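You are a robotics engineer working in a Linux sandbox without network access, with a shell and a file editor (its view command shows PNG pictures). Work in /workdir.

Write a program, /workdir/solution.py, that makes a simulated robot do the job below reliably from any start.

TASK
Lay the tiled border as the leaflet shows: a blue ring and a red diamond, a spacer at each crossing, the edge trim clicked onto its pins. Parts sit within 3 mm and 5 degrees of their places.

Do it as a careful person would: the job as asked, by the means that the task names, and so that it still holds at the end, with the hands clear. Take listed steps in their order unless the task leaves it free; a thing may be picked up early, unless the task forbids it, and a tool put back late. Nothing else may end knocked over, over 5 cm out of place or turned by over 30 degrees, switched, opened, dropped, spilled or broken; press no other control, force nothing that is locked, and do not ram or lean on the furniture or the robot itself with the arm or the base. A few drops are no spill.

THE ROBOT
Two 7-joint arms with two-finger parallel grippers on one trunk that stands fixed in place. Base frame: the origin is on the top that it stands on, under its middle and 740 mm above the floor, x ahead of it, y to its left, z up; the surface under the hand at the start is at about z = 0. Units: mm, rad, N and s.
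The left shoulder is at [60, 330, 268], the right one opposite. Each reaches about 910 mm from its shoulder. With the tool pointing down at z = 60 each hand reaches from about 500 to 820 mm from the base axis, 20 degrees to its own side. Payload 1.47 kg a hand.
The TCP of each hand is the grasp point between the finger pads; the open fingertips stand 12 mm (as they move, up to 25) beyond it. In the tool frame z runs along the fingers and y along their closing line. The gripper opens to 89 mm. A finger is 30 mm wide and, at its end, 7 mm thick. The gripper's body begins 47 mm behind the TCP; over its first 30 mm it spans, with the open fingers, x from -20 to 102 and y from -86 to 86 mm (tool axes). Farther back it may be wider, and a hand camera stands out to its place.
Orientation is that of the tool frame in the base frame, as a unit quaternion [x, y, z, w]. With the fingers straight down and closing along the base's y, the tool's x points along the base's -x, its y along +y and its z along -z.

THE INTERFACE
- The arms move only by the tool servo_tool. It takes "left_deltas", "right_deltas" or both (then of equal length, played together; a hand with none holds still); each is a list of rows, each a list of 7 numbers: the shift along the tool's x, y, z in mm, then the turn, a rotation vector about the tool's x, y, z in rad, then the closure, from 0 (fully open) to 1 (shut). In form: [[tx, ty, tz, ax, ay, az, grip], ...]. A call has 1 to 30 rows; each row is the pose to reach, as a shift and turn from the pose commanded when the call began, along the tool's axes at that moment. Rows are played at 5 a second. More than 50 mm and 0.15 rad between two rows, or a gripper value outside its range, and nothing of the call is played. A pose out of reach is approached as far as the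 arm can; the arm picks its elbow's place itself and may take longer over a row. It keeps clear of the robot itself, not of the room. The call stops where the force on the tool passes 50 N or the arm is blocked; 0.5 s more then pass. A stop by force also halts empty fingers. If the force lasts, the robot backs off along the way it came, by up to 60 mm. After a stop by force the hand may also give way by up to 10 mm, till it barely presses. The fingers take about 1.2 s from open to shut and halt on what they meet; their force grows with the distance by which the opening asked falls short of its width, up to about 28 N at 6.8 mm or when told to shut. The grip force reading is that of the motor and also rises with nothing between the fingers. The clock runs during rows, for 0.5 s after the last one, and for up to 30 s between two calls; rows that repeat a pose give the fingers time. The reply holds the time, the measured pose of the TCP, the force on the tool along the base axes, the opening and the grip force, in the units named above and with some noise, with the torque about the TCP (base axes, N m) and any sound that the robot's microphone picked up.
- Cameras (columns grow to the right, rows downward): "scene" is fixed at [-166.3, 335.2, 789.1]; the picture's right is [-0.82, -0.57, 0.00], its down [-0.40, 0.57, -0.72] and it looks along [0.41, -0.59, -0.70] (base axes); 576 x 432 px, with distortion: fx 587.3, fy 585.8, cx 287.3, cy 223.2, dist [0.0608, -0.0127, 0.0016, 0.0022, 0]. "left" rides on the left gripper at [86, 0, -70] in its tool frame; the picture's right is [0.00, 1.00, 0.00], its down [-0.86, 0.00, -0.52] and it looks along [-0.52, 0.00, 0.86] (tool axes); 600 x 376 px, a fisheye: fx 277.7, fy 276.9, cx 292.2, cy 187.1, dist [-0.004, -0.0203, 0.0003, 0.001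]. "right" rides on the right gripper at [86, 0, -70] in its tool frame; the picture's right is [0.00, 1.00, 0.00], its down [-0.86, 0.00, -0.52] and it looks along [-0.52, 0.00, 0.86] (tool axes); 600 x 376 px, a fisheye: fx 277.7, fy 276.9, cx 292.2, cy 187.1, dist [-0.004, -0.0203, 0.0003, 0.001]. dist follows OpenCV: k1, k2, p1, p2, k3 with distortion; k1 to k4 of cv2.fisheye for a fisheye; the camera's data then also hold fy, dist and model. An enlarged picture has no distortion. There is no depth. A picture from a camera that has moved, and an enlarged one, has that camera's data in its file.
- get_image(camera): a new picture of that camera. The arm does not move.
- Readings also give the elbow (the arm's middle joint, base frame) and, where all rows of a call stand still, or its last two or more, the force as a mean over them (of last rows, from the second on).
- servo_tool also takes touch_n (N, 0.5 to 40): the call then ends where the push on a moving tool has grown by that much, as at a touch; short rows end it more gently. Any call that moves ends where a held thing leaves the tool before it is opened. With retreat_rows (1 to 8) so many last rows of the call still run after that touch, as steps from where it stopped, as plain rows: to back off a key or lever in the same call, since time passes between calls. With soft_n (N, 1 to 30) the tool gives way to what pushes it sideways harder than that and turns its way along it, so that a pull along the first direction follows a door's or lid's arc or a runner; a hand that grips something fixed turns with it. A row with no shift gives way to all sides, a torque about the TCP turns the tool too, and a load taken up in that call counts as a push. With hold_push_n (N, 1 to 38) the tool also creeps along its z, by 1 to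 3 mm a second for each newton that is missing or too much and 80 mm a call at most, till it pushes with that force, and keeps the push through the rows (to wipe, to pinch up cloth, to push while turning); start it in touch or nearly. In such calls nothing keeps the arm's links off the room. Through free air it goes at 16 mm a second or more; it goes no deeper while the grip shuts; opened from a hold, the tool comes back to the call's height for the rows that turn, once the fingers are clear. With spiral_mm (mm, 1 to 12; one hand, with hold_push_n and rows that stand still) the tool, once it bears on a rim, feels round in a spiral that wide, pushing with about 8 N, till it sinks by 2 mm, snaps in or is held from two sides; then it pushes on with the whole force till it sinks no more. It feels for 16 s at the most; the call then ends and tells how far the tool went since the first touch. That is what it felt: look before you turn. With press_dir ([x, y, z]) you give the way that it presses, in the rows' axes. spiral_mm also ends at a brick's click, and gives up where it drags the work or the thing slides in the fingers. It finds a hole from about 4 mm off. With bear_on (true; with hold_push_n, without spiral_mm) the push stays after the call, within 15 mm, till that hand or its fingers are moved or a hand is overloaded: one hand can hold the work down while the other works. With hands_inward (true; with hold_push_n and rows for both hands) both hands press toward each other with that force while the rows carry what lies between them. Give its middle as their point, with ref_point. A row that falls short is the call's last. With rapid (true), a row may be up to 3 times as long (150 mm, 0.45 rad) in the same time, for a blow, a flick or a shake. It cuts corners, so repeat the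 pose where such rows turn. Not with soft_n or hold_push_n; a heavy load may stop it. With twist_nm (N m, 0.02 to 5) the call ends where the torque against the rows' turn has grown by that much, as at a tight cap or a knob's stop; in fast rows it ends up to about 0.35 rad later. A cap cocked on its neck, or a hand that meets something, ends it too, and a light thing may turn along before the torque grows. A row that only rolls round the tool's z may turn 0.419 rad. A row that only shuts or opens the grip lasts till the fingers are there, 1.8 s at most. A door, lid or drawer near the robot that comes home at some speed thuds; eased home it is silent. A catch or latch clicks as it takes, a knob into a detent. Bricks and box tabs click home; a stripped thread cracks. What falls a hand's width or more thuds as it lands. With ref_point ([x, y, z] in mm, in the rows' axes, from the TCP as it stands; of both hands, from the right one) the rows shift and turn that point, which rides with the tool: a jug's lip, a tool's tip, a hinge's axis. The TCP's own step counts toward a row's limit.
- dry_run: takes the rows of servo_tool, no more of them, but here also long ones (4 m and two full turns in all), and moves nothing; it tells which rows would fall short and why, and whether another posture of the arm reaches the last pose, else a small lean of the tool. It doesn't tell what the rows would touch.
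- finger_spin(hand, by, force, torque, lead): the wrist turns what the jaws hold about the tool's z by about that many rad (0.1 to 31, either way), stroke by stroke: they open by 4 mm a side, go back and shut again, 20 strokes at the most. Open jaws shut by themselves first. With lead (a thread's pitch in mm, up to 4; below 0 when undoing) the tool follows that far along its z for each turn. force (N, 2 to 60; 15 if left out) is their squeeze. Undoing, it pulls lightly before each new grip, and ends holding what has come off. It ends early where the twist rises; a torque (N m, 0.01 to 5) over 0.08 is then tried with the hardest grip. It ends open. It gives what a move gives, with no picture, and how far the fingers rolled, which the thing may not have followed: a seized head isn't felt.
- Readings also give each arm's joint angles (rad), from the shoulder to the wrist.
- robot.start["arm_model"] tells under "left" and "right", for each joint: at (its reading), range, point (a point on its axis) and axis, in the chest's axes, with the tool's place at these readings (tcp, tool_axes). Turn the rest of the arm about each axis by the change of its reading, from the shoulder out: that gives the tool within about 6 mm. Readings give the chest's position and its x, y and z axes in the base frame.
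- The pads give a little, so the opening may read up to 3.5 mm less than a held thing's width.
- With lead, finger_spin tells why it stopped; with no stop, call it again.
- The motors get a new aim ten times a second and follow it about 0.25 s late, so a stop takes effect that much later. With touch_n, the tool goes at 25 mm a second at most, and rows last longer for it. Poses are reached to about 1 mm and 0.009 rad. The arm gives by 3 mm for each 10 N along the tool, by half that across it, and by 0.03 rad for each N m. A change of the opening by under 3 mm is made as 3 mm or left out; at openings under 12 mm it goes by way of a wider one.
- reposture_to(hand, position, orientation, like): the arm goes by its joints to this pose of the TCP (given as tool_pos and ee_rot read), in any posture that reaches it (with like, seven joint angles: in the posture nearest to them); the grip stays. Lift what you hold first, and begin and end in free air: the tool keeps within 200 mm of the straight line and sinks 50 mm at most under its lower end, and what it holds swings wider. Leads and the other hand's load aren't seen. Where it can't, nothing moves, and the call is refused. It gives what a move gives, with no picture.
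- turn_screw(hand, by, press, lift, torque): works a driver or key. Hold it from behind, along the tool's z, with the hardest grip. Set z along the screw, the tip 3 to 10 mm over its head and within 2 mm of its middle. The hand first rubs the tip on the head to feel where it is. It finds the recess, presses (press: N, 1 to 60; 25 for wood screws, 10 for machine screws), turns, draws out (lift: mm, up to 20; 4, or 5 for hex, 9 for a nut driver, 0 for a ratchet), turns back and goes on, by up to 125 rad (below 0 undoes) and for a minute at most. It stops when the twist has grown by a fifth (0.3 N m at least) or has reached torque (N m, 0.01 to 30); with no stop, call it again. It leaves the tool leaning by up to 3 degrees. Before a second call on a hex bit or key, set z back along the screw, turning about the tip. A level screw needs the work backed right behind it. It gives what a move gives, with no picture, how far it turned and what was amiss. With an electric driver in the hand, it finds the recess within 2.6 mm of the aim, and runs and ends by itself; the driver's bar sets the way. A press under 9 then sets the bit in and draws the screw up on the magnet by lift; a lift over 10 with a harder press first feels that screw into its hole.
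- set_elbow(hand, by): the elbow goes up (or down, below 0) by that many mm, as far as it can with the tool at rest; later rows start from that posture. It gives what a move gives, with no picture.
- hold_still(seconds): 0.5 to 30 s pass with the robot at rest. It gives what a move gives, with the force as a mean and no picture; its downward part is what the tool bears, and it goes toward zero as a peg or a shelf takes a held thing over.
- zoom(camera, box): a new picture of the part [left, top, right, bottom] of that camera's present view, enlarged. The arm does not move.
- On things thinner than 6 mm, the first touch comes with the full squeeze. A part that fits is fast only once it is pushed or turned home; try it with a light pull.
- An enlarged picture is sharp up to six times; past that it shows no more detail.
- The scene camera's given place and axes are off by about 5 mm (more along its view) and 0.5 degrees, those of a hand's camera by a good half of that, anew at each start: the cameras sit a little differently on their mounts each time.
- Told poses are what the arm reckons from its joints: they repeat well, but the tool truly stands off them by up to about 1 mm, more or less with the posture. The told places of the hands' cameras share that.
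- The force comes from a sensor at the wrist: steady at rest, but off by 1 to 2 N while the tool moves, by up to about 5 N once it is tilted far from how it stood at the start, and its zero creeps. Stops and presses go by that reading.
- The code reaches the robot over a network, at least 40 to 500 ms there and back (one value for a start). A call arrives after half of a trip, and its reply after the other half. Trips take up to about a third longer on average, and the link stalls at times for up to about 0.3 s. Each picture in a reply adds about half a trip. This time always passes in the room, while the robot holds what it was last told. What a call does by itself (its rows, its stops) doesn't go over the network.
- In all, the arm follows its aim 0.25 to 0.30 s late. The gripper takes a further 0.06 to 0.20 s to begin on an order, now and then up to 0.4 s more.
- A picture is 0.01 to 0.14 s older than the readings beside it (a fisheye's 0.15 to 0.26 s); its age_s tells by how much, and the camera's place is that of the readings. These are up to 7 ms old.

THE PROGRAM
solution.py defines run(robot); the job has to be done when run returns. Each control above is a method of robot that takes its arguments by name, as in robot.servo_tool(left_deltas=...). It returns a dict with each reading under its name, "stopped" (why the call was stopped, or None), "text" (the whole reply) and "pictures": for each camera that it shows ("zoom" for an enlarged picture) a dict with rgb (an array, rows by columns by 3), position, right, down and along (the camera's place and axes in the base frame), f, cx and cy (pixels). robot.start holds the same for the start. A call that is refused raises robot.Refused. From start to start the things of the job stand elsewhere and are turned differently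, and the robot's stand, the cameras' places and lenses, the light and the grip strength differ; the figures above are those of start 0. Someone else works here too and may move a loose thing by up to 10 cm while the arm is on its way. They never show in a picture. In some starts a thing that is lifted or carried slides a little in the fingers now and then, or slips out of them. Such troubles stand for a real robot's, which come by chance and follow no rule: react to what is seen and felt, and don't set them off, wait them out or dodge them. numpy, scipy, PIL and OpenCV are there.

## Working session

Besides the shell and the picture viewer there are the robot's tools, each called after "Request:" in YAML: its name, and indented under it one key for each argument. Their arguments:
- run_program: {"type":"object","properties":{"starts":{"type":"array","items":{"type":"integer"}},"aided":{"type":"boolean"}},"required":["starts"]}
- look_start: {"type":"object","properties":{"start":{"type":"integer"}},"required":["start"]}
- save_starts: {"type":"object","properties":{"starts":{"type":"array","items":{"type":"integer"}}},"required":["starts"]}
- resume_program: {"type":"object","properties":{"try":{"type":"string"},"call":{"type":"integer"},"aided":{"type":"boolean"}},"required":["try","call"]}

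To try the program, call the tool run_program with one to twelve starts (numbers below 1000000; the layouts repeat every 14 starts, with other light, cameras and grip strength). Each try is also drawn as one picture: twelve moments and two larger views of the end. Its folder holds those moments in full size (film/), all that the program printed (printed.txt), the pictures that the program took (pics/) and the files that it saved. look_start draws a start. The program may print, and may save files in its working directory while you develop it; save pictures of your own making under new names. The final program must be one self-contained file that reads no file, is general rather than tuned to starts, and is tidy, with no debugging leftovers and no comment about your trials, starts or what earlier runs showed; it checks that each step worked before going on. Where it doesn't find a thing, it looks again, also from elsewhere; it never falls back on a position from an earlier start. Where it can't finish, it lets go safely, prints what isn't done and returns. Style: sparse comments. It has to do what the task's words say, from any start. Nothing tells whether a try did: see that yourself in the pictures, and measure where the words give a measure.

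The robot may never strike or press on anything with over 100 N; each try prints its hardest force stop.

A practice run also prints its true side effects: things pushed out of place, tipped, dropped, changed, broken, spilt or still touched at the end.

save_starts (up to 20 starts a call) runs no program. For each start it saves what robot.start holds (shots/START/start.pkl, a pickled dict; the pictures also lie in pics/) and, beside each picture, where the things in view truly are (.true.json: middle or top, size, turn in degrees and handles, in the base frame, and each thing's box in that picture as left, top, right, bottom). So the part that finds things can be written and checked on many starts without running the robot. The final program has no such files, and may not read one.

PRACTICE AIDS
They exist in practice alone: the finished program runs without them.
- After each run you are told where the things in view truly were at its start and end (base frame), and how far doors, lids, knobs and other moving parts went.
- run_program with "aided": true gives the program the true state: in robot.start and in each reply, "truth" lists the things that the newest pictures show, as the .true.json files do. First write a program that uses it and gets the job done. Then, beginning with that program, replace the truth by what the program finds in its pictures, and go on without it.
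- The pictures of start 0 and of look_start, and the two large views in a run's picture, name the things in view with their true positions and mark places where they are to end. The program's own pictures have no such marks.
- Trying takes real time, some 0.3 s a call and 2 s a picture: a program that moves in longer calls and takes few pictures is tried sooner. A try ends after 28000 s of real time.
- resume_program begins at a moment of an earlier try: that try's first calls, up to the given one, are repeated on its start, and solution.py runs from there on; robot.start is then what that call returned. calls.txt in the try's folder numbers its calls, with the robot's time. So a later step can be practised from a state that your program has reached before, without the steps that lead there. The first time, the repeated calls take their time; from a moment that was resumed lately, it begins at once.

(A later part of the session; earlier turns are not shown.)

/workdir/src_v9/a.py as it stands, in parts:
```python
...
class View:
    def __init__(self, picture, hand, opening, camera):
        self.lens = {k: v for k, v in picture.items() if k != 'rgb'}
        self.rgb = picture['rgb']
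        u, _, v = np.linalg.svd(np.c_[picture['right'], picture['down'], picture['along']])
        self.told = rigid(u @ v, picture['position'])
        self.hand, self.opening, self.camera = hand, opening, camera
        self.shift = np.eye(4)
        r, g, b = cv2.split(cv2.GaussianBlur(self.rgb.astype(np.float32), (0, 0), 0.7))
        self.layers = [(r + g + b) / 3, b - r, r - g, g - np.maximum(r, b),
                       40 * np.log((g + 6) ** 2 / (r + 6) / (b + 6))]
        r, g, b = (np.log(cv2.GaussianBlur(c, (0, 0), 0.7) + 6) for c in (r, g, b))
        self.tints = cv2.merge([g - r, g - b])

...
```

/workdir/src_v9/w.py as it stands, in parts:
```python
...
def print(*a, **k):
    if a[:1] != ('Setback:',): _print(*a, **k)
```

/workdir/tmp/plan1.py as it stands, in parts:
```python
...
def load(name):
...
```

View /workdir/tmp/g2.png

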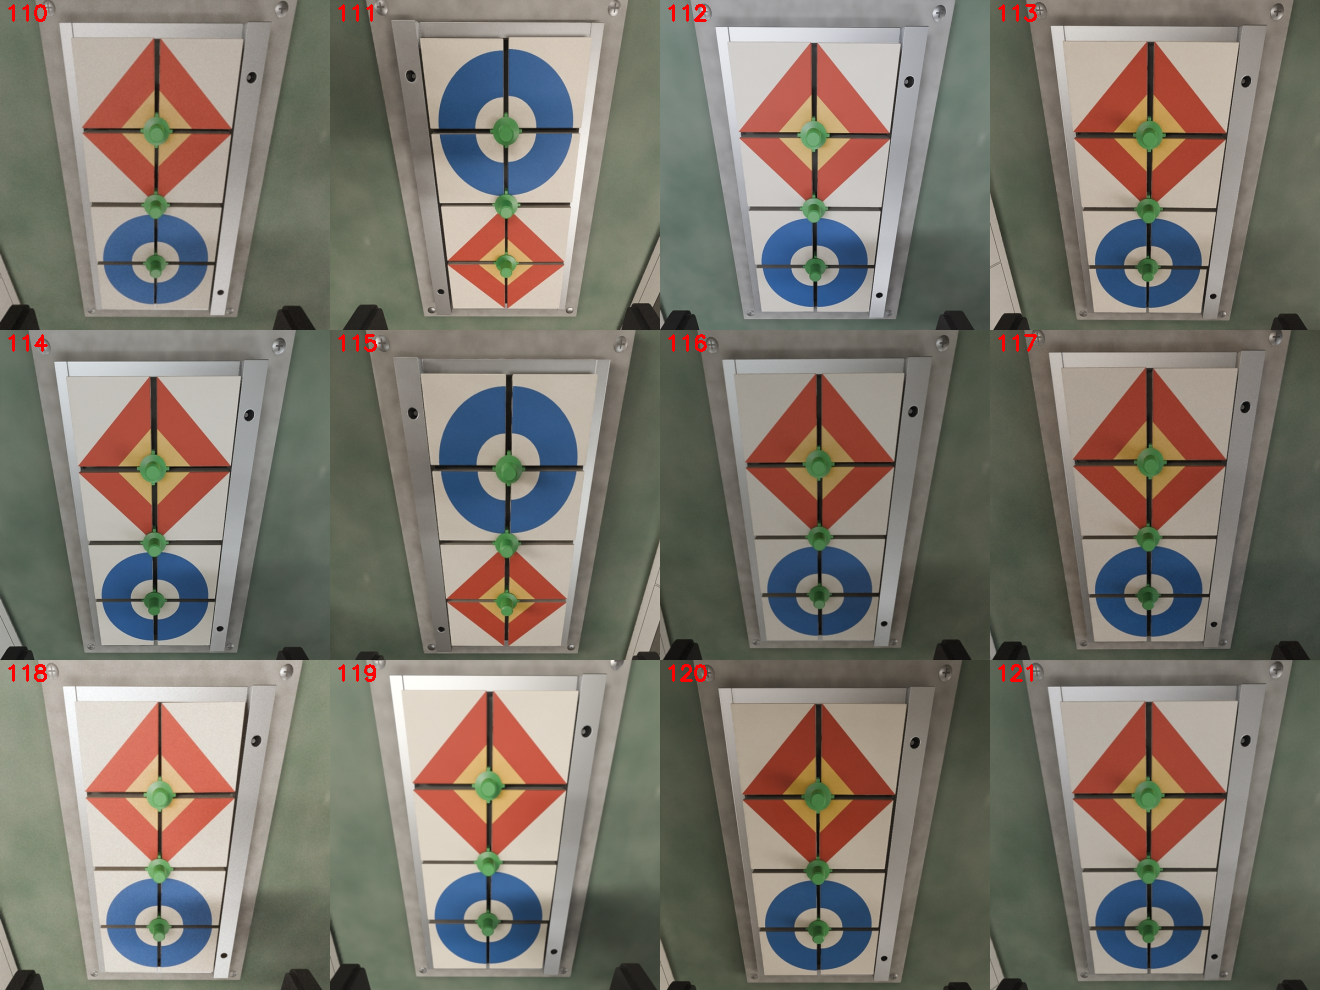

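View /workdir/runs/054_start118/film.png

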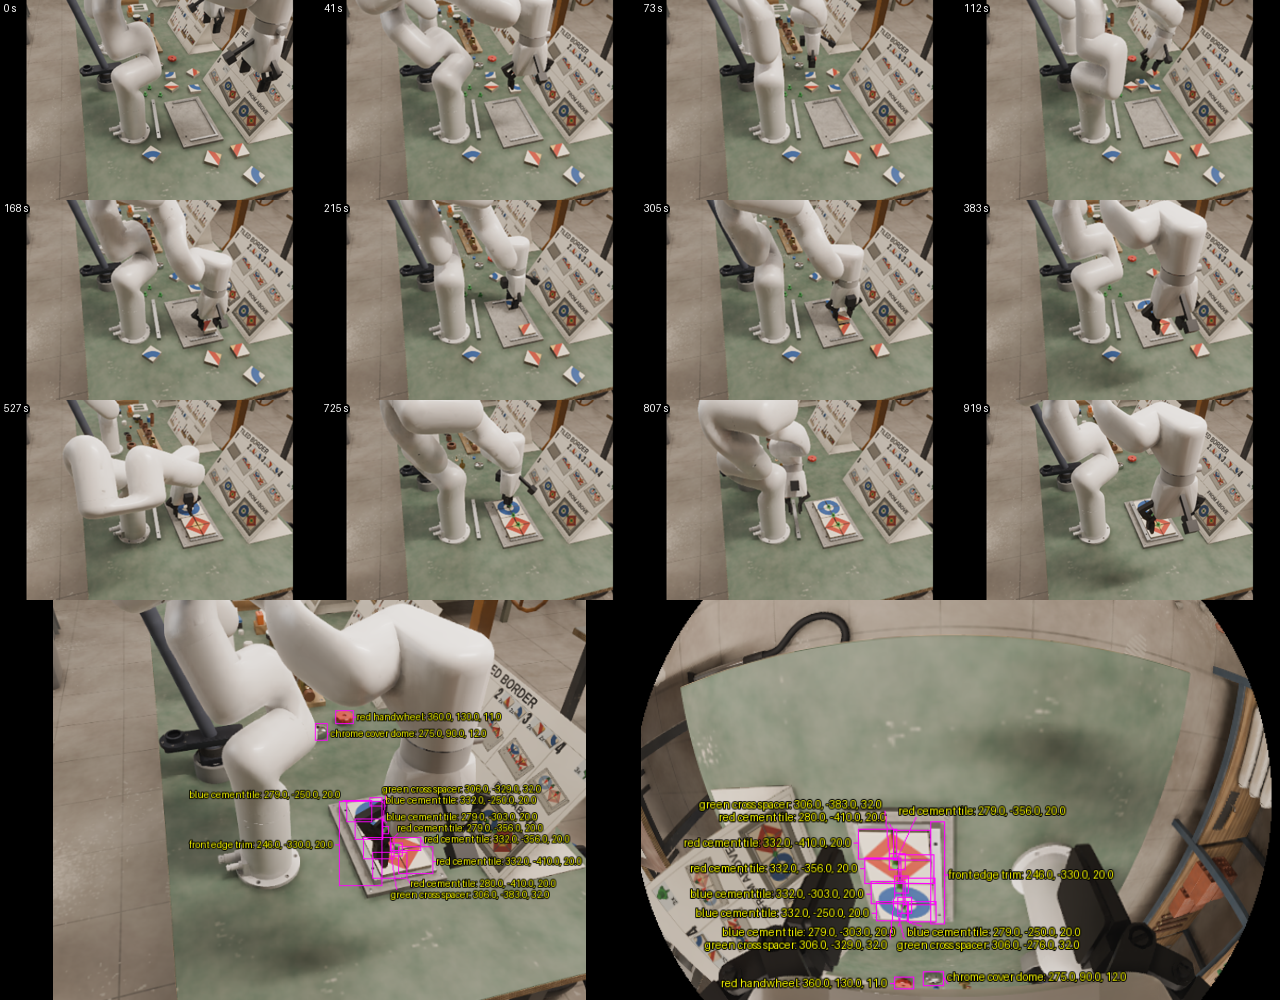

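```bash
cd /workdir && python3 - <<'EOF'
import cv2,glob,json,numpy as np
ims=[]
for s in range(110,122):
    hits=[]
    for j in sorted(glob.glob(f'/workdir/runs/054_start{s}/pics/*_zoom.json')):
        d=json.load(open(j)); z=d['position'][2] if 'position' in d else None
        if z and 227<z<233: hits.append(j)
    print(s,[h.split('/')[-1][:3] for h in hits])
    for j in hits[::2]:
        im=cv2.imread(j[:-4]+'png'); k=300/max(im.shape[:2]); im=cv2.resize(im,None,fx=k,fy=k,interpolation=cv2.INTER_AREA)
        o=np.zeros((300,300,3),np.uint8); o[:im.shape[0],:im.shape[1]]=im; cv2.putText(o,f"{s}:{j.split('/')[-1][:3]}",(5,20),0,.6,(0,0,255),2); ims.append(o)
ims+=[np.zeros((300,300,3),np.uint8)]*(-len(ims)%5)
cv2.imwrite('/workdir/tmp/g2.png',np.vstack([np.hstack(ims[i:i+5]) for i in range(0,len(ims),5)]))
EOF
```

```text
110 []
111 ['110', '113', '227', '230', '429', '432']
112 ['198', '202', '295', '298']
113 ['189', '192']
114 ['127', '132']
115 ['236', '239']
116 ['161', '165', '184', '187']
117 ['167', '171', '211', '214']
118 ['060', '064', '467', '470']
119 []
120 []
121 ['383', '386']
```

View /workdir/tmp/g2.png

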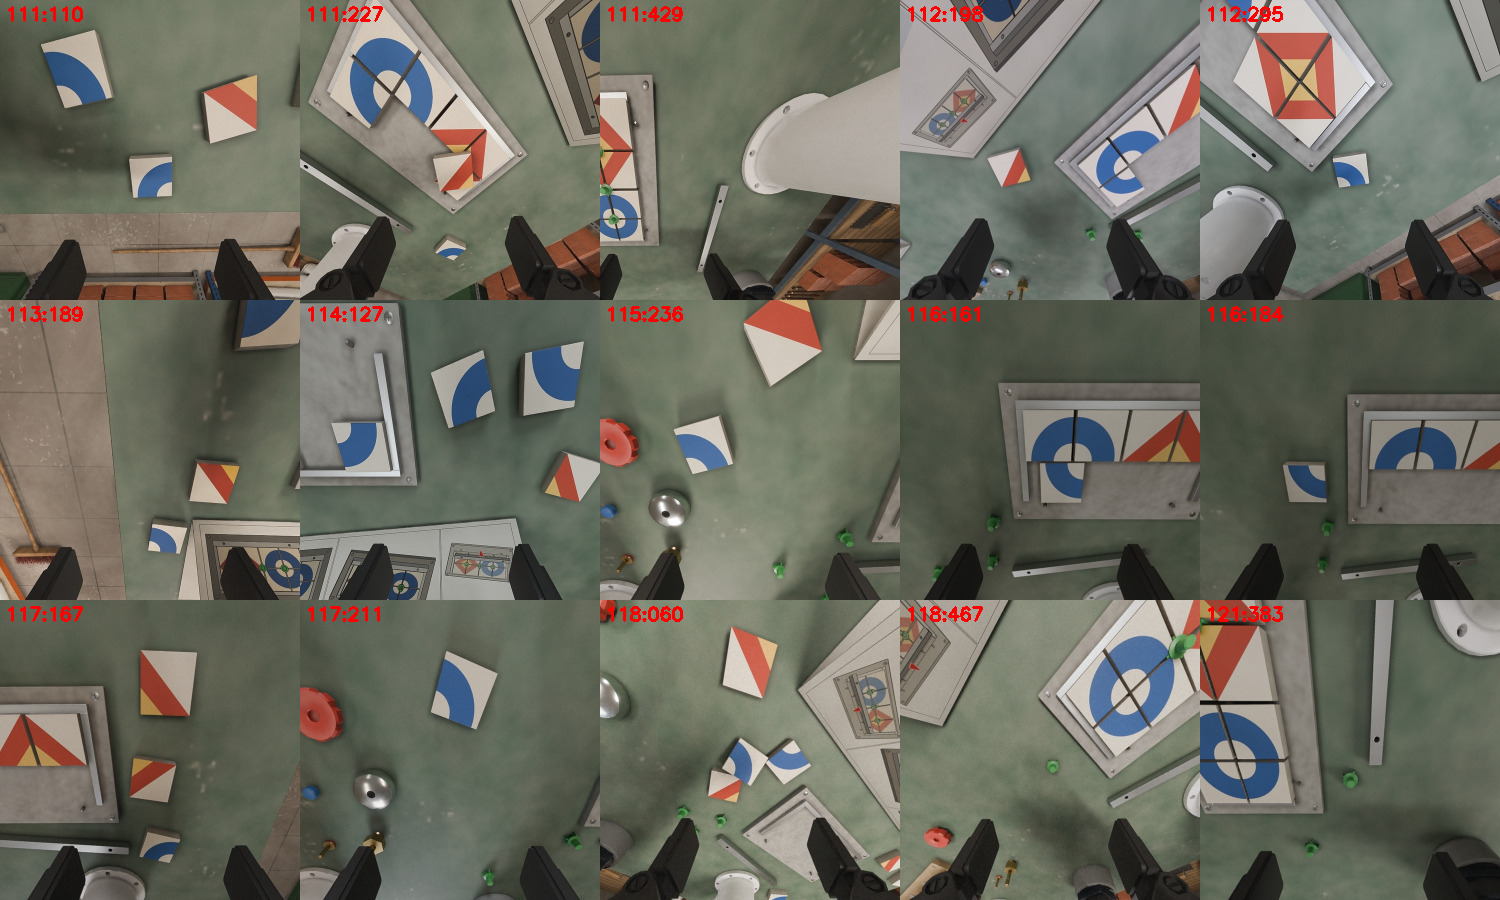

